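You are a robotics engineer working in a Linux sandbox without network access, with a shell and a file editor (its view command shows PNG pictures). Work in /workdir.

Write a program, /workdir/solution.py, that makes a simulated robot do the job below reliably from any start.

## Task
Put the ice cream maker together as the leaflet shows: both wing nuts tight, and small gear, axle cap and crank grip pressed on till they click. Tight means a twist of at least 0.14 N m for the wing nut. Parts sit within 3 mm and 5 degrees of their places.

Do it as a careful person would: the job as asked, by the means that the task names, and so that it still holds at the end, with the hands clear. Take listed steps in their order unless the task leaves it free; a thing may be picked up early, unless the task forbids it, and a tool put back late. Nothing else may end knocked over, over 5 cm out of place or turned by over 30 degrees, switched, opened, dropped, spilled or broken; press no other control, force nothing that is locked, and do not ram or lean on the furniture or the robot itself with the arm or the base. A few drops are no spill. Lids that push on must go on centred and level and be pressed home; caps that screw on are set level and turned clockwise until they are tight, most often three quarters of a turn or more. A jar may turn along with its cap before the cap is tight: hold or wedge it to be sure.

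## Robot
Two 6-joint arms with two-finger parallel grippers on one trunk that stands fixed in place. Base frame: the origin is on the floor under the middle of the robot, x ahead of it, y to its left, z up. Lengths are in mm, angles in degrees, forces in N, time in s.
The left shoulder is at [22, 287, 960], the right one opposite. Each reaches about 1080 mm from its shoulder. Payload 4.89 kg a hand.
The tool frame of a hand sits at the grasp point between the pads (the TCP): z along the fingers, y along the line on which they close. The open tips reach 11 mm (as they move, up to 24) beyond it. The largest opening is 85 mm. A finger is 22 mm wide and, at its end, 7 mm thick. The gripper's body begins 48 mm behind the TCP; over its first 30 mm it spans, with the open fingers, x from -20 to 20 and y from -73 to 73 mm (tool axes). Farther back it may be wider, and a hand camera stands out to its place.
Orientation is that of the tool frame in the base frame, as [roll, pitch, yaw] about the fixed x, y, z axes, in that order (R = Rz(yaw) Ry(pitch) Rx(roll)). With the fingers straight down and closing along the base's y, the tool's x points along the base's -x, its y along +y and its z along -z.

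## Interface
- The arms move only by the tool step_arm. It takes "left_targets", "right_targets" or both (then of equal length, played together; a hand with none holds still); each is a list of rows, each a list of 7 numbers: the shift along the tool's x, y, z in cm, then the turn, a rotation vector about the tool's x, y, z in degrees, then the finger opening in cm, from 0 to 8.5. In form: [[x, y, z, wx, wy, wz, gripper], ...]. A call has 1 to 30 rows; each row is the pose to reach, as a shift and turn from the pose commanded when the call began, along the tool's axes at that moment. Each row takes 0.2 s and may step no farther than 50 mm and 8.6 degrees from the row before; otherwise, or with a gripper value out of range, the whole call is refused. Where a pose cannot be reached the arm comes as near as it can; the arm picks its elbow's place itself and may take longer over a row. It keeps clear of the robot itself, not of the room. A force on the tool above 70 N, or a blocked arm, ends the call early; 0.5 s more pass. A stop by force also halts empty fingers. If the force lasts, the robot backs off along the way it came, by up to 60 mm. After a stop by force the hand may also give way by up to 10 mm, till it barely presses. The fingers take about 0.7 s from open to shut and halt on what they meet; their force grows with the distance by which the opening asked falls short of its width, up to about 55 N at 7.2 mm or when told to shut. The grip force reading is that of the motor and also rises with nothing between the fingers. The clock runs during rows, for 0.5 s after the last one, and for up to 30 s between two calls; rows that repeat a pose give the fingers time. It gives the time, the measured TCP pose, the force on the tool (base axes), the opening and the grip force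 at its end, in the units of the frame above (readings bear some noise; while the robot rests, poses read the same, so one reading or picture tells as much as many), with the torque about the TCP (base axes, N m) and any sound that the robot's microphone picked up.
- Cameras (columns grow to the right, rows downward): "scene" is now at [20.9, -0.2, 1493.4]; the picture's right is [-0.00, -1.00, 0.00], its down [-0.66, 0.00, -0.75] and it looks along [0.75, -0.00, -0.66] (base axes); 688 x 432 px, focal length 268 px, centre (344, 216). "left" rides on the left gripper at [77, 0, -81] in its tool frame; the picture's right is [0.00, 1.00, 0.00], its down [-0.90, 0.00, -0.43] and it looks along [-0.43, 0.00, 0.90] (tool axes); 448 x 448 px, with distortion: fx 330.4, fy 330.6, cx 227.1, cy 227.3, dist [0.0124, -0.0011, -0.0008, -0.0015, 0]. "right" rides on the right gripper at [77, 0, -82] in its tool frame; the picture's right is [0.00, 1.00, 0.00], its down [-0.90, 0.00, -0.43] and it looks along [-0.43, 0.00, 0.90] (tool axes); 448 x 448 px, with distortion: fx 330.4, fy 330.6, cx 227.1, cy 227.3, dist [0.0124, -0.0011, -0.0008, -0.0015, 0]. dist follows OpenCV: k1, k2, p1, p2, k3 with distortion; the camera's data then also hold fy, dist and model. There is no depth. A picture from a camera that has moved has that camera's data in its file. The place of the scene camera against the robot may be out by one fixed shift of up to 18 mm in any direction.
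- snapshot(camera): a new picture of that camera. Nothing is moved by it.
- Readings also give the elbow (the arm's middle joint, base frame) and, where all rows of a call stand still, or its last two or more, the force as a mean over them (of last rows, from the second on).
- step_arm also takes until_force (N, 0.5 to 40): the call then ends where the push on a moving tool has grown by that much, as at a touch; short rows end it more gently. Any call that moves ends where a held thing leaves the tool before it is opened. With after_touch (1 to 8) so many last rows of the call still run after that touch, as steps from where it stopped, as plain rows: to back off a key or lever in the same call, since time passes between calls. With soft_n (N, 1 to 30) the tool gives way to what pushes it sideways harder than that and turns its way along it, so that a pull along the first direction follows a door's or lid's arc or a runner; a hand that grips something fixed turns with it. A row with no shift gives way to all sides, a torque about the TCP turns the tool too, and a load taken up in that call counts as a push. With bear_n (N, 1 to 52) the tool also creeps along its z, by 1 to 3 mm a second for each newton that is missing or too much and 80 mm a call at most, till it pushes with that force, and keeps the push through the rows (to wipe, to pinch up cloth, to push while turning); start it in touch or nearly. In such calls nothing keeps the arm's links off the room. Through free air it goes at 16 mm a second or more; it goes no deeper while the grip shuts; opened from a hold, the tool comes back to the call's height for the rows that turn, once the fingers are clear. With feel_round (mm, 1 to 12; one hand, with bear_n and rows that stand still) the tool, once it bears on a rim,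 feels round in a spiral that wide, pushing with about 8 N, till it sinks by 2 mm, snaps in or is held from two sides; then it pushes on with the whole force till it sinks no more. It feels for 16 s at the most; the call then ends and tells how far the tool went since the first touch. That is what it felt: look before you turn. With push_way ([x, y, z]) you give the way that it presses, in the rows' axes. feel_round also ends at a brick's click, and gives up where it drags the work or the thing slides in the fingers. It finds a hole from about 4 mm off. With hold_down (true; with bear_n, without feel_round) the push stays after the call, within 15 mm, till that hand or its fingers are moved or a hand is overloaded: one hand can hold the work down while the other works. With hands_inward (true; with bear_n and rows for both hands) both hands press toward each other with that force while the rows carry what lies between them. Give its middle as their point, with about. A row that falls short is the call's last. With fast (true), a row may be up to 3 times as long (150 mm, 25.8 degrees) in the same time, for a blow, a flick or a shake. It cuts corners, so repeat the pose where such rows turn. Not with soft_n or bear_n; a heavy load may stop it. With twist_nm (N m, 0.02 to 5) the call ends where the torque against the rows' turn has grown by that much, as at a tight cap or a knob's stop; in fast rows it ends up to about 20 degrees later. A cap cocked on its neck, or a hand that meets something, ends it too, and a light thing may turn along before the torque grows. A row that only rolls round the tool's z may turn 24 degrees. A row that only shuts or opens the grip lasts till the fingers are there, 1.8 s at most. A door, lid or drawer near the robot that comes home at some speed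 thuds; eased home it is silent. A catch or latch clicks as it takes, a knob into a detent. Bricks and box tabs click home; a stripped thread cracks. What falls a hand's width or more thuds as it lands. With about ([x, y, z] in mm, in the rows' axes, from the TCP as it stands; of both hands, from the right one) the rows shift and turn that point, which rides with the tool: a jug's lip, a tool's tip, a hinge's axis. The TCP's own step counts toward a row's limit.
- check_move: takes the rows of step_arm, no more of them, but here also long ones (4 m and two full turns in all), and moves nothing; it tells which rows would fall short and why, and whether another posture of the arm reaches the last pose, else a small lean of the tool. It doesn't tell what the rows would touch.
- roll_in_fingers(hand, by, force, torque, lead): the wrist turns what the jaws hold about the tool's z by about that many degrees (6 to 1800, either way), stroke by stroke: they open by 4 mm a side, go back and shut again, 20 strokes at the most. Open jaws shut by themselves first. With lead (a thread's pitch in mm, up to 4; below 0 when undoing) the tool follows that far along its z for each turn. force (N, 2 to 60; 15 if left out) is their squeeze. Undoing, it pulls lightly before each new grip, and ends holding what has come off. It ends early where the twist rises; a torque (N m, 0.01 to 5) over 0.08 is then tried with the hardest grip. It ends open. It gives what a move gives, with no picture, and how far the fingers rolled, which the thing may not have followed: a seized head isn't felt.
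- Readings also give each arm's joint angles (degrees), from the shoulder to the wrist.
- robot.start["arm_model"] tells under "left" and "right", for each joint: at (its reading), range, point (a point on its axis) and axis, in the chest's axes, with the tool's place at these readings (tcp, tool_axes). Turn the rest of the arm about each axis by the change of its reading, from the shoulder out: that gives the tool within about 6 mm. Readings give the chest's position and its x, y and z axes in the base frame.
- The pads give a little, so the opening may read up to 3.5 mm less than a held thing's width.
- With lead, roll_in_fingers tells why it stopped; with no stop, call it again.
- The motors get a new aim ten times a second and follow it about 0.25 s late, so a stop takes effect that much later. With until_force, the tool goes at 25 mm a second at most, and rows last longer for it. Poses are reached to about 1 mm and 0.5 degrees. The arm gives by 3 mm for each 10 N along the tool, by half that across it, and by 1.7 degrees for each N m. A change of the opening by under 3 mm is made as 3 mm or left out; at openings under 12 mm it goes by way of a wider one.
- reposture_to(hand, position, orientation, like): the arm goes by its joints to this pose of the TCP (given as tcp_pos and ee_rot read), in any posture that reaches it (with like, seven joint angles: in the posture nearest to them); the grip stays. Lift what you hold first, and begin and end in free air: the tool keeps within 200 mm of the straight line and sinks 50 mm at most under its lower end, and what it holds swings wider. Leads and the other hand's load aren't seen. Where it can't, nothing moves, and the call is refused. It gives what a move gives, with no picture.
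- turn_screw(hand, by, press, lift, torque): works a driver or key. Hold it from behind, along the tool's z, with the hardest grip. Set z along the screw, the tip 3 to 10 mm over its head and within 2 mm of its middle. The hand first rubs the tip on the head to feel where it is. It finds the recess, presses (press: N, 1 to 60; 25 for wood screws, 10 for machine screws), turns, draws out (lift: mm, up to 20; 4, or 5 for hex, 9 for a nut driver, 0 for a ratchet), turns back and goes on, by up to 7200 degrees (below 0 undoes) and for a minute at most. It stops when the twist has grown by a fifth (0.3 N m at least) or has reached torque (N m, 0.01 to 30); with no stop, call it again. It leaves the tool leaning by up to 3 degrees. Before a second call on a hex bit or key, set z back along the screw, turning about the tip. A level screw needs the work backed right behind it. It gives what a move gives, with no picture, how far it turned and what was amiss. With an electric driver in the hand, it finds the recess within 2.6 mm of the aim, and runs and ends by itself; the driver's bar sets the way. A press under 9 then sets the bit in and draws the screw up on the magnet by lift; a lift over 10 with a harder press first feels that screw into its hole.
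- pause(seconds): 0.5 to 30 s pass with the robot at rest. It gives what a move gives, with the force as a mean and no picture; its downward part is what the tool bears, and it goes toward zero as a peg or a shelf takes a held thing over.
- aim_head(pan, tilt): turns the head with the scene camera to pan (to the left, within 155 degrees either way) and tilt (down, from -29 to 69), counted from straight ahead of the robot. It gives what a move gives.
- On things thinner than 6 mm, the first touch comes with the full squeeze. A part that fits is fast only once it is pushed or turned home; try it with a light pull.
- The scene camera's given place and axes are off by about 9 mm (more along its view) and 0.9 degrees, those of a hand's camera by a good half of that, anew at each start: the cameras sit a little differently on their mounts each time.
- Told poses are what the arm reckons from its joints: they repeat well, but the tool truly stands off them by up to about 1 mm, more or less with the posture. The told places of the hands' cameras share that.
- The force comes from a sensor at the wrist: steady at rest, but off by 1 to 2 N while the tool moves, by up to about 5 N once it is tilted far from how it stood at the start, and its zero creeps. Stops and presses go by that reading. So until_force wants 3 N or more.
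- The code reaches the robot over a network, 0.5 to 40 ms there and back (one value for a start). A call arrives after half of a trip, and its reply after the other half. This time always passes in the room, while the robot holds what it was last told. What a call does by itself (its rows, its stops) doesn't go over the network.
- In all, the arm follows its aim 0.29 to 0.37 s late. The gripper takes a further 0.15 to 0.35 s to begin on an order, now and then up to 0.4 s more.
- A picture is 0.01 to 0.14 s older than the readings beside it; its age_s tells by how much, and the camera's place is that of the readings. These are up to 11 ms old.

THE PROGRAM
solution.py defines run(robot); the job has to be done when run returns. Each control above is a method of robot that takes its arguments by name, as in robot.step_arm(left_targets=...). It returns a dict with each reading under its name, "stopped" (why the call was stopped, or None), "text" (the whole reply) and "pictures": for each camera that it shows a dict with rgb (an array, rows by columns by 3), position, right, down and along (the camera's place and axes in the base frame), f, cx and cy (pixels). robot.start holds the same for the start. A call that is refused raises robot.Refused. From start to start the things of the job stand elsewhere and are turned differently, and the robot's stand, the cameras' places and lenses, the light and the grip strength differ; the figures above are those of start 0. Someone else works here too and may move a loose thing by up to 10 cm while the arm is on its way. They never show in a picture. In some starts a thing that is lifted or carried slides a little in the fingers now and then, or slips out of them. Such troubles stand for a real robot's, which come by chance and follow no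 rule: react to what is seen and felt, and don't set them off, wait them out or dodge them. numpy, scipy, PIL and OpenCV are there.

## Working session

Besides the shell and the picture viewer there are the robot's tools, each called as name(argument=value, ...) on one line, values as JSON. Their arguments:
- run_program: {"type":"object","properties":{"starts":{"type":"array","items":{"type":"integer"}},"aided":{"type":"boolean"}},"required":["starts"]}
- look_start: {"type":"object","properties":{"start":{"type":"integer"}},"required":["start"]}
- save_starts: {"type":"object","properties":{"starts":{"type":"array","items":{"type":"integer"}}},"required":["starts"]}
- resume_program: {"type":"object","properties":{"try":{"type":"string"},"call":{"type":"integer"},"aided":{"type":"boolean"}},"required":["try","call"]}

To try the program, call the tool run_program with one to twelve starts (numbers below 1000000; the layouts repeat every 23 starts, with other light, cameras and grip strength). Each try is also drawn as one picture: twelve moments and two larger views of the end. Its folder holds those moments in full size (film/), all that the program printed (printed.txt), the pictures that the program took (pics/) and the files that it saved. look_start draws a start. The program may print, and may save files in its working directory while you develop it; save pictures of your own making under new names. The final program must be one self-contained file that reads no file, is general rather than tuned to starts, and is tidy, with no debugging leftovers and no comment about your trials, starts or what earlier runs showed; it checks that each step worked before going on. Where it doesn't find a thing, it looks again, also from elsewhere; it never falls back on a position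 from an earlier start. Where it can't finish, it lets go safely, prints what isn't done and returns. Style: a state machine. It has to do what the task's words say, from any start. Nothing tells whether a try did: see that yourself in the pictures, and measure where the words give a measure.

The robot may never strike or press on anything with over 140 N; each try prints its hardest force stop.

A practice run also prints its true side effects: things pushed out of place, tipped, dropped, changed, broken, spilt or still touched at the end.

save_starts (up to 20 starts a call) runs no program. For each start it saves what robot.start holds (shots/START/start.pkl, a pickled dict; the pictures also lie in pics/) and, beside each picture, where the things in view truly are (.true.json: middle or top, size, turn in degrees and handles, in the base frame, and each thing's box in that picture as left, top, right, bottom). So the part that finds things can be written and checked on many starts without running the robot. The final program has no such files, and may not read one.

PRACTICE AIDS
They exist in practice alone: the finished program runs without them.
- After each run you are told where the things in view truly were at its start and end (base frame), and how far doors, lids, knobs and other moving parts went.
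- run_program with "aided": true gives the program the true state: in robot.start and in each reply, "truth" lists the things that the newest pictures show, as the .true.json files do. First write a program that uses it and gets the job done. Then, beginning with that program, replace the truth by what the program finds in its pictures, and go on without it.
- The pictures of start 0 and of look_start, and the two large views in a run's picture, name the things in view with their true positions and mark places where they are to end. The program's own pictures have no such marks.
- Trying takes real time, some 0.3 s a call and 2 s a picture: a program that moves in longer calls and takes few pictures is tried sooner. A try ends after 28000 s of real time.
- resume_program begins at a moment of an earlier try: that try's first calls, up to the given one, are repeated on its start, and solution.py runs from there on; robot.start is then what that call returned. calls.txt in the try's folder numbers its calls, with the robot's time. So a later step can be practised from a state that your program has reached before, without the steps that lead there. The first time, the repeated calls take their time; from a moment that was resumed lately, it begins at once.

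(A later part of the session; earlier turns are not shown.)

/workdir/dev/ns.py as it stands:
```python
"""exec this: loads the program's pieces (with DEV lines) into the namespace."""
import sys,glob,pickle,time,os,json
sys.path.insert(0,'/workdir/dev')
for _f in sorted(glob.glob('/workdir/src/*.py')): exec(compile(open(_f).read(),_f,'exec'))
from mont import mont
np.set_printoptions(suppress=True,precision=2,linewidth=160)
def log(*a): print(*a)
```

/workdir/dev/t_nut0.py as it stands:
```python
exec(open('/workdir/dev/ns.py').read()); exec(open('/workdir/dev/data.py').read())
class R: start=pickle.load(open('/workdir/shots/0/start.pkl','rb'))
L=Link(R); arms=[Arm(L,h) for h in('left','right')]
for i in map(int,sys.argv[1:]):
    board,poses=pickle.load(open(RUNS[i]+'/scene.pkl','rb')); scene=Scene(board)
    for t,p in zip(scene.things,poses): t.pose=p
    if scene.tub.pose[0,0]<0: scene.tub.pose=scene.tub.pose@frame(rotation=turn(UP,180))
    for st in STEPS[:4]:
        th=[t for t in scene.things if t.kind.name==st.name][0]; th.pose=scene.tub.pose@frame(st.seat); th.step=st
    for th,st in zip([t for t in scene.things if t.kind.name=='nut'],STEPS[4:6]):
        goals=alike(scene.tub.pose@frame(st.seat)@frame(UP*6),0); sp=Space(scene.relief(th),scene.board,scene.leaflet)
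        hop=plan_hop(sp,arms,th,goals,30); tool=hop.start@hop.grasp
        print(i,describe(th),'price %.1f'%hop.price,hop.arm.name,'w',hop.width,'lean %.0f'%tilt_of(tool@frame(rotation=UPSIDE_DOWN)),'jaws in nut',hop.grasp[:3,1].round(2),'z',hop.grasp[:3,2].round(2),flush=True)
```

```bash
cd /workdir && cat src/20_shapes.py | sed -n 1,90p; cat src/80_handling.py
```

```text
# ---------------------------------------------------------------- the shapes of things
# Each stands as in the finished machine, its origin at its foot; the studs lie along y.

STUD_Y, AXLE_X, PIN_X = 73.5, 57.0, 31.0
BOARD_HEIGHT, DASHER_STAND = 9.0, (-65, 170, 0)
WING = [(5.6, 0.6), (11.9, 3.9), (16.4, 12.2), (15.5, 15.8), (12.9, 17.9), (8, 15.2), (4.8, 8.6)]


def tube(outside, bore, count=24):
    return lathe(outside + [(bore, outside[-1][1]), (bore, outside[0][1])], closed=True, count=count)


def post(radius, low, high, at=(0, 0)):
    return lathe([(radius, low), (radius, high - 1), (radius - 1, high)], at, count=16)


def cog(count, root, tip, widths, phase=0.0):
    flank = np.c_[np.linspace(root, tip, 3), widths]
    tooth = np.vstack([flank * (1, -1), flank[::-1]])
    return prism(np.vstack([tooth @ turn(UP, phase + 360 * k / count)[:2, :2].T for k in range(count)]), 0, 10)


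def both_ends(*solids):
    return [*solids, *[placed(solid, frame(rotation=turn(UP, 180))) for solid in solids]]


def fingertip(width):
    """How far the fingers reach beyond the tool's point at an opening."""
    return 24 - 13 * ((width - 10) / 75) ** 2


def fingers(width):
    inner, tip = width / 2 - 0.6, fingertip(width) + 0.6
    side = [(inner, tip), (inner, -48), (max(inner + 36, 57), -48), (inner + 26, tip - 42), (inner + 15, tip - 38),
            (inner + 14.5, tip - 8), (inner + 8.5, tip)]
    edgewise = np.array([[0, 0, 1], [1, 0, 0], [0, 1, 0]])
    return Shape(*both_ends(placed(prism(side, -11.8, 11.8, (inner + 7, -20)), frame(rotation=edgewise))))


def pad(inner, outer):
    """A slab of a wide-open finger's pad, in the tool's frame."""
    corner = np.array([5.75, 5.3]) + circle(5.25, 16)[:5]
    face = np.vstack([(11, -26.9), corner, corner[::-1] * (-1, 1), (-11, -26.9)])
    return placed(prism(face, inner, outer), frame(rotation=turn((1, 0, 0), 90)))


PADS = Shape(*both_ends(pad(42.7, 44), pad(44, 49.3)))
PAD_BACKS = Shape(*both_ends(box((-7, 7), (44.2, 58), (-26.8, 2)), box((-10, 8.5), (44.2, 75), (-40, -26.7))))
BOARD = Shape(box((-150, 150), (-420, 420), (-BOARD_HEIGHT, -0.05)), box((-142, 142), (-412, 412), (-0.05, 0)))
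LEAFLET = Shape(placed(box((0, 1), (-210, 210), (0, 297)), frame(UP * 4.5, turn((0, 1, 0), 29.3))))
HOLDERS = Shape(*[box((x - 12, x + 12), (y - 5.2, y + 5.2), (0, 8)) for x, y in ((50, -185), (50, -275), (107, -230))],
                *[box((-65 + a, -65 + 3.4 * a), (y - 5, y + 5), (0, 40)) for a in (-2.5, 2.5) for y in (138, 202)],
                rod(9, 0, 4, (-65, 170)), rod(4.8, 0, 9, (-30, 280)))
TUB = Shape(lathe([(71.6, 0), (78, 79), (69, 79), (63.5, 12)], count=48), tube([(47.5, 12), (47.5, 20)], 44.5, 48),
            *both_ends(box((-26.7, 26.7), (66.6, 82.3), (102.6, 107.5)), rod(3, 107.5, 130, (0, STUD_Y)),
                       box((-11, 11), (68, 81), (79, 102.6))))
CAN = Shape(lathe([(42.3, 0), (42.6, 77), (39.9, 78.2), (41.3, 2)], count=48), tube([(8.3, 2), (8.3, 8)], 5.5))
DASHER = Shape(post(4.8, 0, 121), *[box((-2, 2), (-36.5, 36.5), z) for z in ((5, 14), (29.5, 38), (53, 61.5))],
               *both_ends(box((-2, 2), (28.5, 36.5), (5, 61.5))))
COVER = Shape(tube([(40, 0), (40, 5.3), (44.3, 5.3), (44.3, 7.1), (11.7, 11.5), (11.7, 21.5)], 5, 48))
BRIDGE = Shape(prism([(-14, -87.7), (14, -87.7), (14, -20), (64.8, -12.5), (69.8, -7.8), (69.8, 7.8), (64.8, 12.5),
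                      (14, 20), (14, 87.7), (-14, 87.7)], 0, 8.7, (0, 0)),
               *both_ends(box((14, 26.7), (63, 87.7), (0, 8.7)), box((-26.7, -14), (63, 87.7), (0, 8.7)),
                          rod(3.3, 0, 8.7, (0, STUD_Y))),
               rod(8.2, 0, 8.7), post(4.7, 8.7, 39, (AXLE_X, 0)))
NUT = Shape(tube([(7, 0), (7, 8.4)], 3, 16),
            *both_ends(placed(prism(WING, -1.35, 1.35), frame(rotation=turn((1, 0, 0), 90)))))
BUSH = Shape(tube([(8, 0), (8, 7), (12, 7), (12, 17)], 5.1))
SPACER = Shape(tube([(12, 0), (12, 9)], 5.2))
GEAR = Shape(cog(10, 11.35, 17.75, (2.2, 2.1, 0.8)), rod(5, 0, 10))
WHEEL = Shape(cog(28, 38.4, 44.7, (2.73, 2.14, 0.75), 180 / 28), rod(5, 0, 10),
              *[rod(6.7, 0, 10, at) for at in circle(24, 6)[1:]], post(3.9, 10, 30, (PIN_X, 0)))
CAP = Shape(lathe([(9.1, 0), (9.1, 12.5), (5.5, 15.5)]), rod(4.9, 0, 10))
GRIP = Shape(lathe([(8.5, 0), (7.8, 8), (10.7, 21), (11.3, 27), (9.5, 33), (4.5, 36)]), rod(4, 0, 10))

# The tub with the bridge on its studs.
BRIDGE_SEAT = frame(UP * 108)
FRAME = Shape((TUB.vertices, TUB.faces), placed((BRIDGE.vertices, BRIDGE.faces), BRIDGE_SEAT))

# Details that tell a part from the same one turned round, or that show well on a faint one.
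CAN_MARK = Shape(lathe([(42.6, 77), (39.9, 78.2), (41.2, 77)], closed=True, count=48))
BRIDGE_MARK = Shape(post(4.7, 8.7, 39, (AXLE_X, 0)))
WHEEL_MARK = Shape(post(3.9, 10, 30, (PIN_X, 0)), rod(6.7, 9.9, 10, (-24, 0)))
# ---------------------------------------------------------------- moving among the things

# Views of half the board: the spot against the board's middle, the distance, the azimuth and the lean.
SURVEY = [(35, 10, 340, -15, 44), (75, 90, 370, -55, 28), (-85, 110, 350, -10, 15), (85, 260, 380, 5, 36),
          (-85, 290, 360, 45, 18), (55, 400, 360, -40, 25), (-55, 410, 350, -5, 12)]
LIFTS = (0, 20, 40, 65, 90, 120, 150, 190, 240)
MOST_KNOCKS = 4


class Trouble(Exception):
    """Something did not go as planned; onward is the state to go on with, if that is not the usual one."""

    def __init__(self, message, onward=None):
        super().__init__(message)
        self.onward = onward


class Crew:
    """Both arms at the table: they travel clear of things and of each other, and find places to look from."""

    def __init__(self, robot):
        self.link = Link(robot)
        self.arms = [Arm(self.link, name) for name in ('left', 'right')]
        self.scene, self.knocks = None, 0

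    def sound(self):
        """Whether the arms still move as planned, so that it is safe to travel on."""
        return self.knocks < MOST_KNOCKS and all(arm.in_usual_posture() for arm in self.arms)

    def space(self, *but):
        return Space(self.scene.relief(*but), self.scene.board, self.scene.leaflet)

    def other(self, arm):
        return self.arms[arm is self.arms[0]]

    def airspace(self):
        """The room for free travel; while something is missing, it may stand anywhere."""
        relief = self.scene.relief()
        if missing := self.scene.missing():
            height = max(np.ptp(thing.shape.vertices[:, 2]) for thing in missing) + 5
            relief = relief.with_points(apply(self.scene.board, lattice((200, 470, 0), CELL) + UP * height))
        return Space(relief, self.scene.board, self.scene.leaflet)

    def route(self, arm, goal, opening):
        """The lowest clear way to a goal: straight up, over by the joints, straight down."""
        space, start = self.airspace(), arm.aim
        loads = [apply(thing.held, thing.shape.skin(200)) for thing in self.scene.things if thing.held is not None]
        hand = [part(width) for part in (finger_points, body_points) for width in (arm.width, opening)]
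        points, ends = np.vstack(hand + loads), []
        for pose in (start, goal):
            raised = np.array([arm.in_reach(shifted(pose, UP * lift)) for lift in LIFTS])
            clear = np.flatnonzero(space.passable(arm, raised, points))
            ends.append([(LIFTS[k], raised[1:k + 1], raised[k]) for k in clear])
        for (_, up, high), (_, down, over) in sorted(itertools.product(*ends), key=lambda two: two[0][0] + two[1][0]):
            arc = arm.arc(high, over)
            if arc and space.passable(arm, np.array(arc), points).all():
                rise, fall = ([pose for a, b in zip(way, way[1:]) for pose in arm.line(a, b)]
                              for way in ([start, *up], [*down[::-1], goal]))
                return rise, arc, fall
        raise Trouble('there is no clear way')

    def travel(self, arm, goal, opening=None):
        """Takes a hand to a pose, and changes its opening on the way; the other hand makes room."""
        self.park(self.other(arm))
        self.go(arm, goal, opening)

    def go(self, arm, goal, opening):
        if not self.sound() or goal[2, 2] > -0.2:
            raise Trouble('the move would not be safe')
        rise, arc, fall = self.route(arm, goal, arm.width if opening is None else opening)
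        stopped = arm.follow(rise)
        arm.opening = arm.opening if opening is None else opening
        stopped = stopped or arm.follow(arc + arc[-1:] * bool(fall) + fall + [goal] * 2)
        if max(gap(arm.pose, goal)) > 2:
            arm.aim = arm.pose
        if stopped and 'left the tool' in stopped:
            raise Trouble('the part has slipped out of the hand')
        if stopped or gap(arm.pose, goal)[0] > 12:
            self.knocks += 1
            raise Trouble('the move was cut short')

    def park(self, *arms):
        for arm in arms:
            place = frame((520, 500 * arm.side, 1030), DOWNWARD)
            if gap(arm.pose, place)[0] > 40:
                self.go(arm, place, None)

    def survey(self, arm, shift):
        """Pictures of an arm's half of the board."""
        views = []
        for x, y, distance, azimuth, lean in SURVEY:
            spot = self.scene.board[:3, 3] + (x + shift, arm.side * (y + shift), 0)
            self.travel(arm, arm.in_reach(arm.watching(spot, distance, arm.side * (azimuth + shift), lean)), WIDE_OPEN)
            views.append(arm.photograph())
        return views

    def views_of(self, spot, radius, count, *but, arm=None, best_lean=34):
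        """Pictures of a spot from several sides, as near as a thing of that radius allows."""
        arm = arm or min(self.arms, key=lambda arm: np.linalg.norm(arm.base - spot))
        choices = np.array(list(itertools.product((0, 35, 80, 150), range(-120, 121, 20), (10, 22, 34, 46, 58))))
        tools = np.array([arm.watching(spot, 175 + 1.3 * radius + more, heading(spot - arm.base) + azimuth, lean)
                          for more, azimuth, lean in choices])
        eyes = (tools @ arm.mount)[:, :3, 3]
        points = np.vstack([finger_points(WIDE_OPEN), body_points(WIDE_OPEN)])
        shown = self.space(*but).shown(spot + lattice((1, 1, 0), 1) * min(0.6 * radius, 20), eyes)
        prices = arm.strain(tools) + choices[:, 0] / 70 + abs(choices[:, 2] - best_lean) / 30 + 4 * (1 - shown)
        prices[~self.airspace().passable(arm, tools, points)] = np.inf
        views = []
        while len(views) < count and np.isfinite(prices.min()):
            best = np.argmin(prices + abs(arm.solve(tools)[0][:, 5] - arm.solve(arm.pose)[0][5]) / 150)
            self.travel(arm, tools[best], WIDE_OPEN)
            views.append(arm.photograph())
            apart = np.degrees(np.arccos(np.clip(unit(eyes - spot) @ unit(eyes[best] - spot), -1, 1)))
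            prices += 4 * np.maximum(1 - apart / 42, 0)
        return views
```

```bash
cd /workdir && V="10.0 32.0 34.0 10 32 34 6.0 8.0 12.0 14.0 16.0 18.0 20.0 22.0 24.0 26.0 28.0 30.0 36.0" python3 dev/picks.py "wing nut" '02[5-9]*' '03*' '04*' '05*' 2>&1 | cut -c1-210 | awk '{print}' | grep -v "^      ok" | head -100
```

```text
('10.0', 90) 38 bad 12
      pick:the part is not in the hand') 027_start161 367 [961.7, 75.7, 757.2] -17 48.0 [21.1, 0.0] 11.0
      pick:the part is not in the hand') 028_start171 327 [949.7, 392.9, 758.5] -20 49.12 [20.9, 0.0] 11.47
      pick:the part is not in the hand')  030_start190 224 [966.3, 335.1, 765.0] 17 48.0 [20.8, 0.0] 10.24
      pick:the part is not in the hand')  030_start194 261 [949.5, 392.1, 756.7] -19 0.0 [21.2, 0.0] 12.88
      pick:the part is not in the hand')  031_start213 392 [967.5, 333.7, 766.5] 17 48.0 [20.8, 0.0] 10.77
      carry:the part has slipped out of th 032_start236 543 [966.2, 334.9, 764.9] 19 49.12 [9.7, 9.7] 10.55
      pick:the part is not in the hand')  032_start245 278 [922.3, 439.6, 765.9] -19 49.12 [20.8, 0.0] 10.56
      pick:the part is not in the hand')  032_start245 477 [907.1, 272.2, 765.8] -17 0.0 [20.8, 0.0] 11.53
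      pick:the part is not in the hand')  035_start256 306 [740.4, 94.9, 766.1] -18 48.0 [21.6, 0.0] 11.02
      pick:the part is not in the hand')  038_start279 235 [740.8, 95.2, 765.8] -17 48.0 [20.5, 0.0] 13.16
      pick:the part is not in the hand')  049_start291 366 [761.0, 33.1, 766.3] -17 48.0 [20.8, 0.0] 11.5
      pick:the part is caught')  049_start291 639 [837.2, 217.8, 766.2] -17 12.0 [9.6, 0.0] 13.91
('10.0', 120) 1 bad 0
('14', 0) 235 bad 22
('14', 15) 6 bad 0
('14.0', 0) 1 bad 0
('16.0', 120) 1 bad 1
      carry:test drop')  030_start198 662 [740.1, 127.2, 765.3] 1 49.12 [16.0, 16.0] 25.99
('2.7', 0) 10 bad 0
('2.7', 15) 2 bad 0
('26.0', 90) 1 bad 1
      pick:the part is not in the hand')  029_start177 351 [709.0, -105.8, 766.6] -17 12.0 [37.3, 4.9] 13.73
('28.0', 90) 1 bad 0
('32.0', 90) 6 bad 3
      pick:the part is not in the hand') 025_start115 323 [963.2, 86.2, 756.7] -0 48.0 [43.7, 9.2] 12.88
      pick:the part is not in the hand') 027_start161 206 [963.0, 85.4, 757.4] 1 37.69 [43.3, 10.1] 12.62
      pick:the part is not in the hand')  038_start285 411 [921.9, 158.2, 766.0] 17 36.0 [42.7, 0.0] 9.43
('32.0', 120) 1 bad 0
('33', 0) 4 bad 3
('33', 15) 1 bad 1
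('34.0', 90) 1 bad 0
('34.0', 120) 21 bad 5
      carry:the part has slipped out of th 030_start192 414 [748.9, 125.4, 764.6] 1 0.0 [33.2, 33.2] 15.83
      pick:the part is not in the hand')  032_start232 394 [663.5, 292.3, 756.2] 0 48.0 [45.1, 9.6] 12.49
      carry:test drop')  035_start251 312 [881.1, 50.9, 881.2] 7 48.0 [32.8, 32.8] 15.5
      carry:test drop')  035_start252 331 [620.9, 337.1, 755.9] 1 48.0 [33.2, 33.2] 12.08
      pick:the part is not in the hand')  038_start275 512 [620.8, 337.8, 756.3] 2 48.0 [44.8, 0.0] 13.02
('34.0', 135) 2 bad 0
('34.0', 150) 4 bad 0
('34.0', 165) 1 bad 1
      carry:the part is not in the hand')  035_start254 482 [833.7, 74.8, 885.3] -11 49.12 [14.4, 14.0] 22.63
('9.2', 90) 232 bad 30
('9.2', 105) 1 bad 0
```

```bash
cd /workdir && time python3 dev/t_nut0.py 0 2 6 8 10 22
```

```text
0 [671.7 358.3 766.1] tilt 88.8 yaw 108.6 roll -19 price 9.0 left w 9.2 lean 17 jaws in nut [ 0.91  0.   -0.42] z [-0.06  0.99 -0.13]
0 [963.7  86.2 757. ] tilt 90.9 yaw -133.5 roll -1 price 9.8 left w 32.0 lean 48 jaws in nut [ 0.97  0.01 -0.23] z [-0.17 -0.68 -0.71]
2 [730.4 109.5 766. ] tilt 90.2 yaw -152.0 roll -0 price 8.5 left w 9.2 lean 0 jaws in nut [-0.91  0.    0.42] z [ 0. -1.  0.]
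2 [664.1 291.9 755.8] tilt 121.5 yaw -145.9 roll 1 price 13.3 left w 34.0 lean 48 jaws in nut [ 0.99 -0.08 -0.07] z [-0.09 -0.96 -0.28]
6 [964.6 334.2 766.1] tilt 91.1 yaw -177.8 roll 3 price 9.1 left w 9.2 lean 8 jaws in nut [-0.91  0.    0.42] z [-0.06 -0.99 -0.13]
6 [679.9 407.1 758.8] tilt 112.8 yaw -94.9 roll -2 price 13.2 left w 33 lean 41 jaws in nut [-1.  0.  0.] z [-0.   -0.95 -0.31]
8 [825.9 204.3 766.1] tilt 89.9 yaw -109.8 roll -3 price 8.1 left w 9.2 lean 3 jaws in nut [ 0.91  0.   -0.42] z [0. 1. 0.]
8 [681.1 417.1 758.7] tilt 141.5 yaw -79.5 roll -4 price 16.7 left w 32.0 lean 38 jaws in nut [-0.95  0.02  0.31] z [ 0.05 -0.97  0.24]
10 [651.3 443.2 766.4] tilt 89.4 yaw 82.6 roll -1 price 7.8 left w 9.2 lean 1 jaws in nut [ 0.91  0.   -0.42] z [0. 1. 0.]
10 [950.  393.4 757. ] tilt 86.5 yaw -17.1 roll -20 price 14.7 left w 10.0 lean 0 jaws in nut [-0.79 -0.25 -0.56] z [ 0.34 -0.94 -0.06]
22 [699.7 410.9 765.8] tilt 89.6 yaw 86.3 roll -0 price 7.8 left w 9.2 lean 1 jaws in nut [ 0.91  0.   -0.42] z [0. 1. 0.]
22 [621.5 337.5 755.7] tilt 120.6 yaw -72.8 roll -1 price 12.8 left w 34.0 lean 48 jaws in nut [-0.99 -0.08 -0.1 ] z [ 0.11 -0.95 -0.29]
real	1m36.998s
user	1m38.141s
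sys	0m0.148s
```

```bash
cd /workdir && V="9.2 33" python3 dev/picks.py "wing nut" '02[5-9]*' '03*' '04*' '05*' 2>&1 | cut -c1-210 | grep -v "^      ok" | head -70; cat runs/053_start322/printed.txt | head -40; ls runs/053_start322 runs/053_start322/pics | head -30
```

```text
('10.0', 90) 38 bad 12
('10.0', 120) 1 bad 0
('14', 0) 235 bad 22
('14', 15) 6 bad 0
('14.0', 0) 1 bad 0
('16.0', 120) 1 bad 1
('2.7', 0) 10 bad 0
('2.7', 15) 2 bad 0
('26.0', 90) 1 bad 1
('28.0', 90) 1 bad 0
('32.0', 90) 6 bad 3
('32.0', 120) 1 bad 0
('33', 0) 4 bad 3
      pick:the part has moved') 026_start139 267 [722.5, 181.4, 768.5] -3 3.29 [85.2, 44.8] 9.68
      pick:the part has moved') 026_start139 306 [712.2, 181.7, 767.8] 1 1.57 [44.4] 9.96
      carry:the part has slipped out of th 032_start228 833 [773.0, 190.3, 769.3] 0 0.38 [33.1, 33.1] 10.4
('33', 15) 1 bad 1
      pick:the part is caught') 026_start139 284 [722.2, 181.3, 768.2] 10 11.01 [20.8, 18.8] 9.86
('34.0', 90) 1 bad 0
('34.0', 120) 21 bad 5
('34.0', 135) 2 bad 0
('34.0', 150) 4 bad 0
('34.0', 165) 1 bad 1
('9.2', 90) 232 bad 30
      carry:the move was cut short: stoppe 025_start130 502 [701.2, 425.9, 764.9] 17 14.55 [9.1, 9.1] 9.22
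      carry:the move was cut short: stoppe 026_start150 428 [1009.0, 224.5, 757.2] 0 32.08 [9.1, 9.1] 14.7
      carry:the move was cut short: stoppe 027_start168 332 [955.8, 275.2, 757.3] -1 9.29 [9.3, 9.3] 11.79
      carry:the move was cut short: stoppe 028_start139 297 [696.1, 52.0, 765.7] 16 16.51 [9.2, 9.2] 8.32
      carry:the part has slipped out of th 029_start178 364 [955.1, 202.5, 757.9] 1 9.27 [9.1, 9.1] 11.78
      carry:test drop')  030_start189 278 [733.6, 32.5, 766.1] 17 21.35 [9.2, 9.2] 13.03
      carry:test drop')  030_start192 371 [766.3, 399.0, 765.8] -18 17.75 [9.2, 9.2] 9.56
      carry:test drop')  030_start195 262 [810.5, 235.1, 766.0] -16 16.36 [9.1, 9.1] 9.33
      carry:test drop')  030_start197 499 [690.5, 308.2, 765.8] 17 16.58 [9.1, 9.1] 8.69
      carry:test drop')  030_start198 476 [730.1, 345.7, 766.1] -17 28.23 [9.2, 9.2] 13.62
      carry:test drop')  030_start198 619 [703.8, 141.5, 766.1] 18 18.03 [9.2, 9.2] 8.74
      pick:the part is not in the hand')  031_start201 387 [954.7, 203.1, 757.4] -1 9.81 [20.4, 0.0] 11.73
      carry:the part has slipped out of th 031_start201 423 [989.2, 155.3, 756.9] 18 22.5 [9.1, 9.1] 12.52
      carry:there is no clear way')  031_start218 338 [809.8, 234.8, 765.5] -17 16.82 [9.4, 9.4] 13.22
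      carry:the part has slipped out of th 032_start228 665 [760.8, 237.0, 766.7] -17 28.28 [9.2, 9.2] 14.1
      pick:the fingers met something')  032_start245 324 [920.4, 442.9, 765.8] 18 18.0 [20.0, 20.0] 8.79
      pick:the fingers met something')  032_start245 342 [920.4, 442.8, 765.8] 18 16.27 [20.4, 20.4] 10.72
      pick:the fingers met something')  032_start245 361 [920.3, 442.8, 765.8] 17 17.23 [20.4, 20.4] 12.31
      pick:the fingers met something')  032_start245 379 [920.3, 442.8, 765.8] 17 14.57 [20.0, 20.0] 12.49
      pick:the fingers met something')  032_start245 397 [920.4, 443.0, 765.8] 17 27.95 [20.4, 20.4] 13.17
      pick:the fingers met something')  032_start245 416 [920.2, 442.8, 765.8] 18 28.68 [20.4, 20.4] 13.33
      pick:the fingers met something')  032_start245 434 [920.4, 442.9, 765.9] 17 17.33 [20.4, 20.4] 14.24
      carry:test drop')  035_start246 480 [644.8, 342.0, 765.9] -23 21.63 [9.3, 9.3] 9.42
      carry:the part has slipped out of th 035_start246 695 [709.1, 14.9, 765.9] -17 34.41 [9.3, 9.3] 13.52
      carry:test drop')  035_start248 281 [678.5, 239.5, 766.1] -18 18.01 [9.4, 9.4] 8.2
      carry:test drop')  035_start250 313 [820.3, 23.5, 883.5] -20 19.78 [9.2, 9.2] 8.84
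      carry:test drop')  035_start254 548 [762.4, -143.4, 765.7] 16 16.48 [9.2, 9.2] 12.06
      carry:test drop')  035_start256 346 [745.2, 93.8, 766.1] -18 16.57 [9.2, 9.2] 9.11
      carry:the part has slipped out of th 049_start289 294 [690.2, 309.1, 765.7] 18 16.61 [9.2, 9.2] 8.49
      carry:the part has slipped out of th 049_start291 304 [701.9, 425.6, 766.4] 17 17.08 [9.1, 9.1] 8.36
('9.2', 105) 1 bad 0
Setback (dasher): the part has slipped out of the hand
Setback (dasher): the part has slipped out of the hand
The left wing nut has borne 0.27 N m.
Setback (right wing nut): the part is not in the hand
Setback (right wing nut): the part is not in the hand
Setback (right wing nut): the part is not in the hand
Setback (right wing nut): the part is not in the hand
Setback (right wing nut): something is missing
Setback (right wing nut): no grasp suits the part
Setback (right wing nut): something is missing
Setback (right wing nut): something is missing
Setback (right wing nut): something is missing
Setback (right wing nut): something is missing
Setback (right wing nut): no grasp suits the part
Setback (right wing nut): something is missing
Not done: right wing nut, flanged bush, wheel spacer, small gear, crank wheel, axle cap, crank grip.
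runs/053_start322:
calls.txt
film
film.png
pics
printed.txt
solution.py

runs/053_start322/pics:
000_left.json
000_left.png
000_right.json
000_right.png
000_scene.json
000_scene.png
003_left.json
003_left.png
006_left.json
006_left.png
008_left.json
008_left.png
010_left.json
010_left.png
013_left.json
013_left.png
015_left.json
015_left.png
018_left.json
018_left.png
022_right.json
```

```bash
cd /workdir && sed -n 233,250p runs/038_start279/log.txt | cut -c1-220; echo; sed -n 204,222p runs/027_start161/log.txt | cut -c1-220; cat src/05_dev.py src/99_dev.py; cat dev/ns.py; ls runs/038_start279
```

```text
look 0.89 [744.7 103.3 765.9] tilt 90.5 yaw -25.3 #37
    truth wing nut [741.0, 95.0, 766.0] yaw -25.0 tilt 90 z [754.0, 777.0]; wing nut [680.0, 163.0, 759.0] yaw 117.0 tilt 0 z [750.0, 768.0]; ice cream maker tub [890.0, -50.0, 824.0] yaw -90.0 tilt 0 z [759.0, 889.0]
== plan left wing nut call 146 time 300.5
plan [740.8  95.2 765.8] tilt 90.5 yaw -25.3 roll -17 13.16 left w 10.0 lean 48.0 to [763.7 294.4 761.8] tilt 24.0 yaw -30.0
== pick left wing nut call 146 time 300.5
    . 147 [319.6] l n1  p[752.4, 114.7, 880.1] F[-1.3, -0.4, -0.3] T[0.04, -0.17, 0.01] w84.8  
    . 148 [324.0] l n19  p[701.9, 70.5, 851.7] F[2.5, 1.0, 1.7] T[-0.25, 0.38, -0.02] w20.5  
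    . 149 [326.4] l n9  p[677.1, 66.1, 825.6] F[3.5, 0.8, 1.9] T[-0.27, 0.49, 0.07] w20.5  
ready 0.44 of 0.61 [0.1 0.1 0.3] tilt 0.2 yaw -0.2 #38
    truth wing nut [741.0, 95.0, 766.0] yaw -25.0 tilt 90 z [754.0, 777.0]; wing nut [680.0, 163.0, 759.0] yaw 117.0 tilt 0 z [750.0, 768.0]; ice cream maker tub [890.0, -50.0, 824.0] yaw -90.0 tilt 0 z [759.0, 889.0]
    . 151 [329.8] l n13 {'until_force': 4.5} p[715.7, 88.2, 785.4] F[2.8, 0.7, 1.4] T[-0.23, 0.37, 0.03] w20.5  
    . 152 [330.9] l n2  p[714.6, 88.1, 785.5] F[3.1, 0.7, 1.7] T[-0.26, 0.43, 0.04] w20.5  
    . 153 [332.7] l n2  p[714.6, 88.1, 785.5] F[3.6, 0.7, 1.5] T[-0.22, 0.46, 0.09] w0.0  
!! TROUBLE Trouble('the part is not in the hand') 
== recover left wing nut call 153 time 332.7
    . 154 [334.3] l n2  p[714.6, 88.1, 785.5] F[3.6, 0.5, 1.9] T[-0.23, 0.49, 0.1] w20.8  
    . 155 [336.8] l n5 {'until_force': 15} p[689.5, 73.2, 812.4] F[3.7, 1.7, 1.7] T[-0.31, 0.48, -0.01] w20.8  
== choose left wing nut call 155 time 336.8

look 0.85 [969.4  79.1 757.6] tilt 91.3 yaw -134.7 #31
    truth wing nut [963.0, 86.0, 757.0] yaw -134.0 tilt 90 z [750.0, 764.0]; wing nut [671.0, 358.0, 766.0] yaw 107.0 tilt 90 z [753.0, 778.0]; ice cream maker tub [840.0, -51.0, 824.0] yaw -90.0 tilt 0 z [759.0, 889.0]
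== plan left wing nut call 129 time 264.5
plan [963.   85.4 757.4] tilt 91.3 yaw -134.7 roll 1 12.62 left w 32.0 lean 37.69 to [856.3 240.7 762. ] tilt 24.0 yaw 180.0
== pick left wing nut call 129 time 264.5
    . 130 [283.3] l n9  p[932.6, 123.7, 826.9] F[-1.6, 1.3, 0.5] T[-0.06, -0.16, 0.09] w43.3  
ready 0.6 of 0.67 [-0.  -0.  -0.1] tilt 0.1 yaw -0.0 #32
    truth wing nut [963.0, 86.0, 757.0] yaw -134.0 tilt 90 z [750.0, 764.0]; wing nut [671.0, 358.0, 766.0] yaw 107.0 tilt 90 z [753.0, 778.0]; ice cream maker tub [840.0, -51.0, 824.0] yaw -90.0 tilt 0 z [759.0, 889.0]
    . 132 [286.8] l n14 {'until_force': 4.5} p[956.3, 95.6, 778.6] F[-0.7, 1.2, 0.8] T[-0.01, -0.04, 0.05] w43.3  
    . 133 [288.6] l n2  p[956.2, 95.5, 779.8] F[-2.7, 0.9, 3.7] T[-0.03, -0.14, 0.1] w10.1  
!! TROUBLE Trouble('the part is not in the hand')
== recover left wing nut call 133 time 288.6
    . 134 [290.3] l n2  p[956.3, 95.6, 778.9] F[-1.4, 0.0, 0.7] T[0.11, -0.14, 0.15] w43.3  
    . 135 [292.7] l n6 {'until_force': 15} p[940.3, 114.6, 811.2] F[-0.7, 1.0, 1.1] T[0.04, -0.03, 0.05] w43.3  
== choose left wing nut call 135 time 292.7
== look left wing nut call 135 time 292.7
    . 136 [293.7] l n1  p[940.5, 114.7, 830.5] F[-1.3, 1.3, 0.6] T[-0.04, -0.12, 0.08] w43.3  
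    . 137 [296.5] l n11  p[650.5, 360.2, 859.8] F[-0.3, 0.0, 0.6] T[-0.02, -0.03, 0.02] w85.0  
    . 139 [299.9] l n13  p[666.1, 336.7, 860.0] F[-0.3, 0.5, -0.3] T[-0.11, -0.04, 0.0] w85.0  
LOG, NOTES, CALLS, TRUTH = [], [], [0, 0.0], {}  #DEV
def log(*a): LOG.append(' '.join(str(x.round(2) if isinstance(x, np.ndarray) else round(float(x), 2) if isinstance(x, float) else x) for x in a))  #DEV
def show(p): return '%s tilt %.1f yaw %.1f' % (p[:3, 3].round(1), tilt_of(p), heading(p[:3, 0]))  #DEV
def describe(t): return '%s tilt %.1f yaw %.1f roll %.0f' % (t.middle.round(1), tilt_of(t.pose), heading(t.pose[:3, 0]), np.degrees(np.arcsin(t.pose[2, 0])))  #DEV
def note(tag, views, items): NOTES.append((len(LOG), tag, [(v.picture.get('n'), v.pose, v.tool, [(s.vertices.astype('f4'), s.faces.astype('i2'), p) for s, p in v.hand]) for v in views], [(s.vertices.astype('f4'), s.faces.astype('i2'), p) for s, p in items])); LOG[-1] += ' #%d' % (len(NOTES) - 1)  #DEV
def trace(a, r): h = 'left' if 'left_targets' in a else 'right'; LOG.append('    . %d [%s] %s n%d %s p%s F%s T%s w%s %s %s' % (CALLS[0], r['time'], h[0], len(a[h + '_targets']), {k: v for k, v in a.items() if 'targets' not in k} or '', r[h + '_tcp_pos'], r[h + '_wrist_force'], r[h + '_ft_torque'], r[h + '_width'], (r['stopped'] or '')[8:110], [l for l in r['text'].splitlines() if l.startswith('heard')] or ''))  #DEV
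np.set_printoptions(suppress=True, linewidth=200)  #DEV
def truth(thing): LOG.append('    truth ' + '; '.join('%s %s yaw %s tilt %s z %s' % (t['name'], t['centre'], t['yaw'], t['tilt'], t['foot_top_z']) for t in TRUTH.get('now') or [] if t['name'].endswith((thing.kind.name, 'tub'))))  #DEV
class Counted:  #DEV
    def __init__(s, r): s.r, s.start, s.Refused = r, r.start, r.Refused  #DEV
    def __getattr__(s, k):  #DEV
        def call(**a):  #DEV
            o = getattr(s.r, k)(**a); CALLS[0] += 1  #DEV
            if k == 'snapshot': TRUTH['now'] = o.get('truth')  #DEV
            return o  #DEV
        return call  #DEV
def run(robot):  #DEV
    import pickle, traceback, time  #DEV
    job = Assembly(Counted(robot)); t0 = time.process_time()  #DEV
    try: job.run()  #DEV
    except Exception: LOG.append(traceback.format_exc()); print(LOG[-1][-600:])  #DEV
    open('log.txt', 'w').write('\n'.join(LOG)); pickle.dump(NOTES, open('notes.pkl', 'wb'))  #DEV
"""exec this: loads the program's pieces (with DEV lines) into the namespace."""
import sys,glob,pickle,time,os,json
sys.path.insert(0,'/workdir/dev')
for _f in sorted(glob.glob('/workdir/src/*.py')): exec(compile(open(_f).read(),_f,'exec'))
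from mont import mont
np.set_printoptions(suppress=True,precision=2,linewidth=160)
def log(*a): print(*a)
calls.txt
film
film.png
log.txt
notes.pkl
pics
printed.txt
solution.py
```

```bash
cd /workdir && cat src/55_arms.py; cat dev/x4.py; cat dev/exp.py
```

```text
# ---------------------------------------------------------------- the arms

UPPER_ARM, FOREARM, WRIST_SIDE, WRIST_LINK, HAND = 425.0, 392.0, 134.0, 100.0, 242.0
DOWNWARD = np.diag([-1.0, 1.0, -1.0])
WIDE_OPEN = 85.0
GIVE = np.array([0.15, 0.15, 0.3])  # mm for each N, along the tool's axes


def tool_axes(azimuth, lean):
    """Fingers that lean from straight down toward an azimuth, the camera behind them."""
    return turn(UP, azimuth) @ turn((0, 1, 0), -lean) @ DOWNWARD


def blend(start, end, share):
    spin = Rotation.from_rotvec(share * rotvec(start[:3, :3].T @ end[:3, :3]), degrees=True)
    return frame(start[:3, 3] + share * (end[:3, 3] - start[:3, 3]), start[:3, :3] @ spin.as_matrix())


def gap(one, other):
    """The distance and the angle between two poses."""
    return (np.linalg.norm(one[:3, 3] - other[:3, 3]), np.linalg.norm(rotvec(one[:3, :3].T @ other[:3, :3])))


class Link:
    """The connection to the robot, with its newest readings and the sounds that it has heard."""

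    def __init__(self, robot):
        self.robot, self.readings, self.sounds = robot, robot.start, []

    def step(self, **arguments):
        self.readings = self.listen(self.robot.step_arm(**arguments))
        trace(arguments, self.readings)  #DEV
        return self.readings['stopped']

    def snapshot(self, camera):
        return self.listen(self.robot.snapshot(camera=camera))['pictures'][camera]

    def listen(self, reply):
        self.sounds += [line for line in reply['text'].splitlines() if line.startswith('heard')]
        return reply

    def heard(self, sound):
        return any(sound in line for line in self.sounds)


class Arm:
    """One arm: its kinematics, its plain moves and its camera; aim is the pose last commanded."""

    def __init__(self, link, name):
        self.link, self.name = link, name
        start = link.robot.start
        self.base = np.add(start['chest position'], start['arm_model'][name]['point'][0])
        self.side = np.sign(self.base[1])
        self.aim, self.opening = self.pose, self.width
        self.mount = inverse(self.pose) @ told_pose(start['pictures'][name])
        self.correction = np.eye(4)

    def reading(self, key):
        return np.array(self.link.readings[f'{self.name}_{key}'], float)

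    @property
    def pose(self):
        return frame(self.reading('tcp_pos'), Rotation.from_euler('xyz', self.reading('ee_rot'), True).as_matrix())

    @property
    def width(self):
        return float(self.reading('width'))

    def solve(self, poses):
        """Joint angles for tool poses (NaN out of reach), and the middles of the two wrist housings."""
        x, z, hub = poses[..., :3, 0], poses[..., :3, 2], poses[..., :3, 3] - HAND * poses[..., :3, 2] - self.base
        radius = np.maximum(np.hypot(hub[..., 0], hub[..., 1]), WRIST_SIDE)
        azimuth = np.arctan2(hub[..., 1], hub[..., 0]) + self.side * np.arcsin(WRIST_SIDE / radius)
        out = np.stack([np.cos(azimuth), np.sin(azimuth), 0 * azimuth], -1)
        across = np.cross(UP, out)
        link = unit(np.cross(z, across))
        wrist = hub - WRIST_LINK * link
        far, high = dot(wrist, out), wrist[..., 2]
        bend = (far ** 2 + high ** 2 - UPPER_ARM ** 2 - FOREARM ** 2) / (2 * UPPER_ARM * FOREARM)
        elbow = np.arccos(np.where(abs(bend) <= 1, bend, np.nan))
        shoulder = np.arctan2(far, high) - np.arctan2(FOREARM * np.sin(elbow), UPPER_ARM + FOREARM * bend)
        angles = [-self.side * azimuth, shoulder, elbow,
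                  shoulder + elbow + np.arctan2(link[..., 2], dot(link, out)),
                  np.pi / 2 + self.side * np.arcsin(np.clip(dot(z, across), -1, 1)),
                  self.side * np.arctan2(dot(np.cross(link, x), z), -dot(link, x))]
        housings = np.stack([wrist, wrist + self.side * WRIST_SIDE * across], -2) + self.base
        return np.degrees(np.stack(angles, -1)), housings

    def pose_at(self, angles):
        azimuth, shoulder, elbow, pitch, swivel, roll = np.radians(angles)
        out = np.array([np.cos(azimuth), -self.side * np.sin(azimuth), 0])
        across, rise = np.cross(UP, out), pitch - shoulder - elbow
        link = np.cos(rise) * out + np.sin(rise) * UP
        z = np.sin(swivel) * np.cross(across, link) - self.side * np.cos(swivel) * across
        x = self.side * np.sin(roll) * np.cross(z, link) - np.cos(roll) * link
        place = (self.base - self.side * WRIST_SIDE * across + WRIST_LINK * link + HAND * z
                 + UPPER_ARM * (np.sin(shoulder) * out + np.cos(shoulder) * UP)
                 + FOREARM * (np.sin(shoulder + elbow) * out + np.cos(shoulder + elbow) * UP))
        return frame(place, np.c_[x, np.cross(z, x), z])

    def in_usual_posture(self):
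        """Whether the joints stand as the kinematics here have them for the tool's pose."""
        errors = wrap(np.delete(self.reading('joint angles'), 2) - self.solve(self.pose)[0])
        if np.nanmax(abs(errors)) > 6: log('POSTURE', self.name, errors)  #DEV
        return not np.any(abs(errors) > 45)

    def strain(self, poses):
        """How awkward poses are for the arm: 0 when easy, infinite when out of reach."""
        _, shoulder, elbow, pitch, swivel, roll = np.moveaxis(self.solve(poses)[0], -1, 0)
        fits = ((elbow > 13) & (elbow < 150) & (shoulder < 100) & (abs(pitch - 105) < 150)
                & (abs(swivel - 90) < 68) & (abs(roll) < 170))
        return np.where(fits, np.maximum(34 - elbow, 0) ** 2 / 300 + (roll / 250) ** 2, np.inf)

    def in_reach(self, pose):
        """A pose, drawn toward the shoulder as far as it takes to reach it."""
        inward = unit((self.base - pose[:3, 3]) * (1, 1, 0))
        poses = np.array([shifted(pose, inward * distance) for distance in range(0, 200, 3)])
        return poses[np.argmax(self.solve(poses)[0][:, 2] > 11)]

    def follow(self, poses, **options):
        """Runs through poses, a row each, and tells why it was stopped, if it was."""
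        while poses:
            count = 1
            while count < min(len(poses), 30) and gap(self.aim, poses[count])[1] < 135:
                count += 1
            steps = [inverse(self.aim) @ pose for pose in poses[:count]]
            stopped = self.rows([[*step[:3, 3], *rotvec(step[:3, :3])] for step in steps], **options)
            if stopped or gap(self.aim, poses[count - 1])[0] > 20:
                return stopped or 'out of reach'
            poses = poses[count:]
        return None

    def rows(self, steps, **options):
        """Runs through shifts and turns from the present aim, along the tool's axes."""
        targets = np.c_[steps, np.full(len(steps), min(self.opening, WIDE_OPEN))] / (10, 10, 10, 1, 1, 1, 10)
        stopped = self.link.step(**{f'{self.name}_targets': targets.tolist()}, **options)
        reached = not stopped and 'out of reach' not in self.link.readings['text']
        self.aim = self.aim @ nudged(np.eye(4), steps[-1], np.zeros(3)) if reached else self.pose
        return stopped

    def line(self, start, end, pace=45.0):
        distance, angle = gap(start, end)
        count = int(max(distance / pace, angle / 7.8)) + 1
        return [blend(start, end, (k + 1) / count) for k in range(count)]

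    def arc(self, start, end):
        """The poses along the way by the joints; none where an end is out of reach."""
        first, last = self.solve(np.array([start, end]))[0]
        if np.isnan(first + last).any():
            return None
        fine = [self.pose_at(angles) for angles in np.linspace(first, last, 13)]
        effort = np.cumsum([0] + [max(np.divide(gap(a, b), (44, 7.4))) + 1e-6 for a, b in zip(fine, fine[1:])])
        shares = np.interp(np.linspace(0, effort[-1], int(effort[-1]) + 2), effort, np.linspace(0, 1, 13))
        return [self.pose_at(first + share * (last - first)) for share in shares[1:]]

    def move(self, pose, pace=45.0, rest=1, **options):
        return self.follow(self.line(self.aim, pose, pace) + [pose] * rest, **options)

    def shift(self, shift, pace, **options):
        return self.move(self.in_reach(shifted(self.aim, shift)), pace, **options)

    def settle(self, pose):
        """Corrects the last bit of a move; the arm goes in whole millimetres."""
        error = (pose - self.pose)[:3, 3]
        if abs(error).max() > 0.7:
            self.move(shifted(self.aim, error.round()))

    def creep(self, pose, pace, force):
        """Moves till the tool touches, and tells how far it stays short; an early touch is tried again."""
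        for limit in (force, force + 3):
            if not self.move(pose, pace, until_force=limit) or gap(self.pose, pose)[0] < 4:
                break
        return gap(self.pose, pose)[0]

    def peck(self, aside, lift, depth, force):
        """Lifts the tool, steps aside and lowers it till it touches, to a depth under its present place."""
        here = shifted(self.aim, UP * (self.pose - self.aim)[2, 3])
        raised, over, low = (shifted(here, shift) for shift in (UP * lift, aside + UP * lift, aside - UP * depth))
        way = self.line(self.aim, raised, 4) * bool(lift) + self.line(raised, over, 4) * bool(np.any(aside))
        return self.follow(way + self.line(over, low, 2.5) + [low], until_force=force)

    def bear(self, force):
        """Moves by as much as the arm gives when the force on the tool changes by so much."""
        return self.rows([[*(force @ self.pose[:3, :3]) * -GIVE, 0, 0, 0]] * 2)

    def roll(self, angle, pace, **options):
        """Sets the opening, then turns about the fingers' axis."""
        angles = np.linspace(0, angle, int(abs(angle) / pace) + 2)
        return self.rows([[0, 0, 0, 0, 0, roll] for roll in angles], **options)

    def grip(self, opening):
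        self.opening = max(opening, 0)
        self.rows([np.zeros(6)] * 2)

    def photograph(self):
        picture = self.link.snapshot(self.name)
        picture['n'] = (CALLS[0], self.name, self.width)  #DEV
        return View(picture, told_pose(picture) @ self.correction, self.pose, [(fingers(self.width), self.pose)])

    def watching(self, spot, distance, azimuth, lean):
        """The tool pose from which the camera looks at a spot; lean is that of its line of sight."""
        camera = turn(UP, azimuth) @ turn((0, 1, 0), -lean) @ np.array([[0, 1, 0], [1, 0, 0], [0, 0, -1]])
        return frame(spot - distance * camera[:, 2], camera) @ inverse(self.mount)
MOST_SETBACKS = 6
del STEPS[2:]
_pick, _n = Assembly.pick, [0]
def pick(self):
    state = _pick(self)
    if self.step.name == 'dasher' and not _n[0]:
        _n[0] = 1
        rng = np.random.default_rng(int(abs(self.scene.board[:2, 3]).sum() * 1000))
        a, x, z = rng.uniform(-4, 4), rng.uniform(-5, 5), rng.uniform(0, 8) * (rng.random() < .4)
        tool = self.arm.pose; pose = tool @ self.thing.held
        pose = shifted(turned(pose, turn(tool[:3, 1], a), apply(tool, (0, 0, 18))), x * unit(np.cross(tool[:3, 1], UP)) + UP * z)
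        log('INJECT', a, x, z, 'foot error', (pose - tool @ self.thing.held)[:3, 3], 'true held', self.thing.held.round(4).tolist())
        self.thing.held = inverse(tool) @ pose
    return state
Assembly.pick = pick
"""exp.py FILE: solution.py = src (without dev tail) + an experiment"""
import sys,glob
src=''.join(open(f).read()+'\n\n' for f in sorted(glob.glob('/workdir/src/*.py')))
open('/workdir/solution.py','w').write(src+open(sys.argv[1]).read())
```

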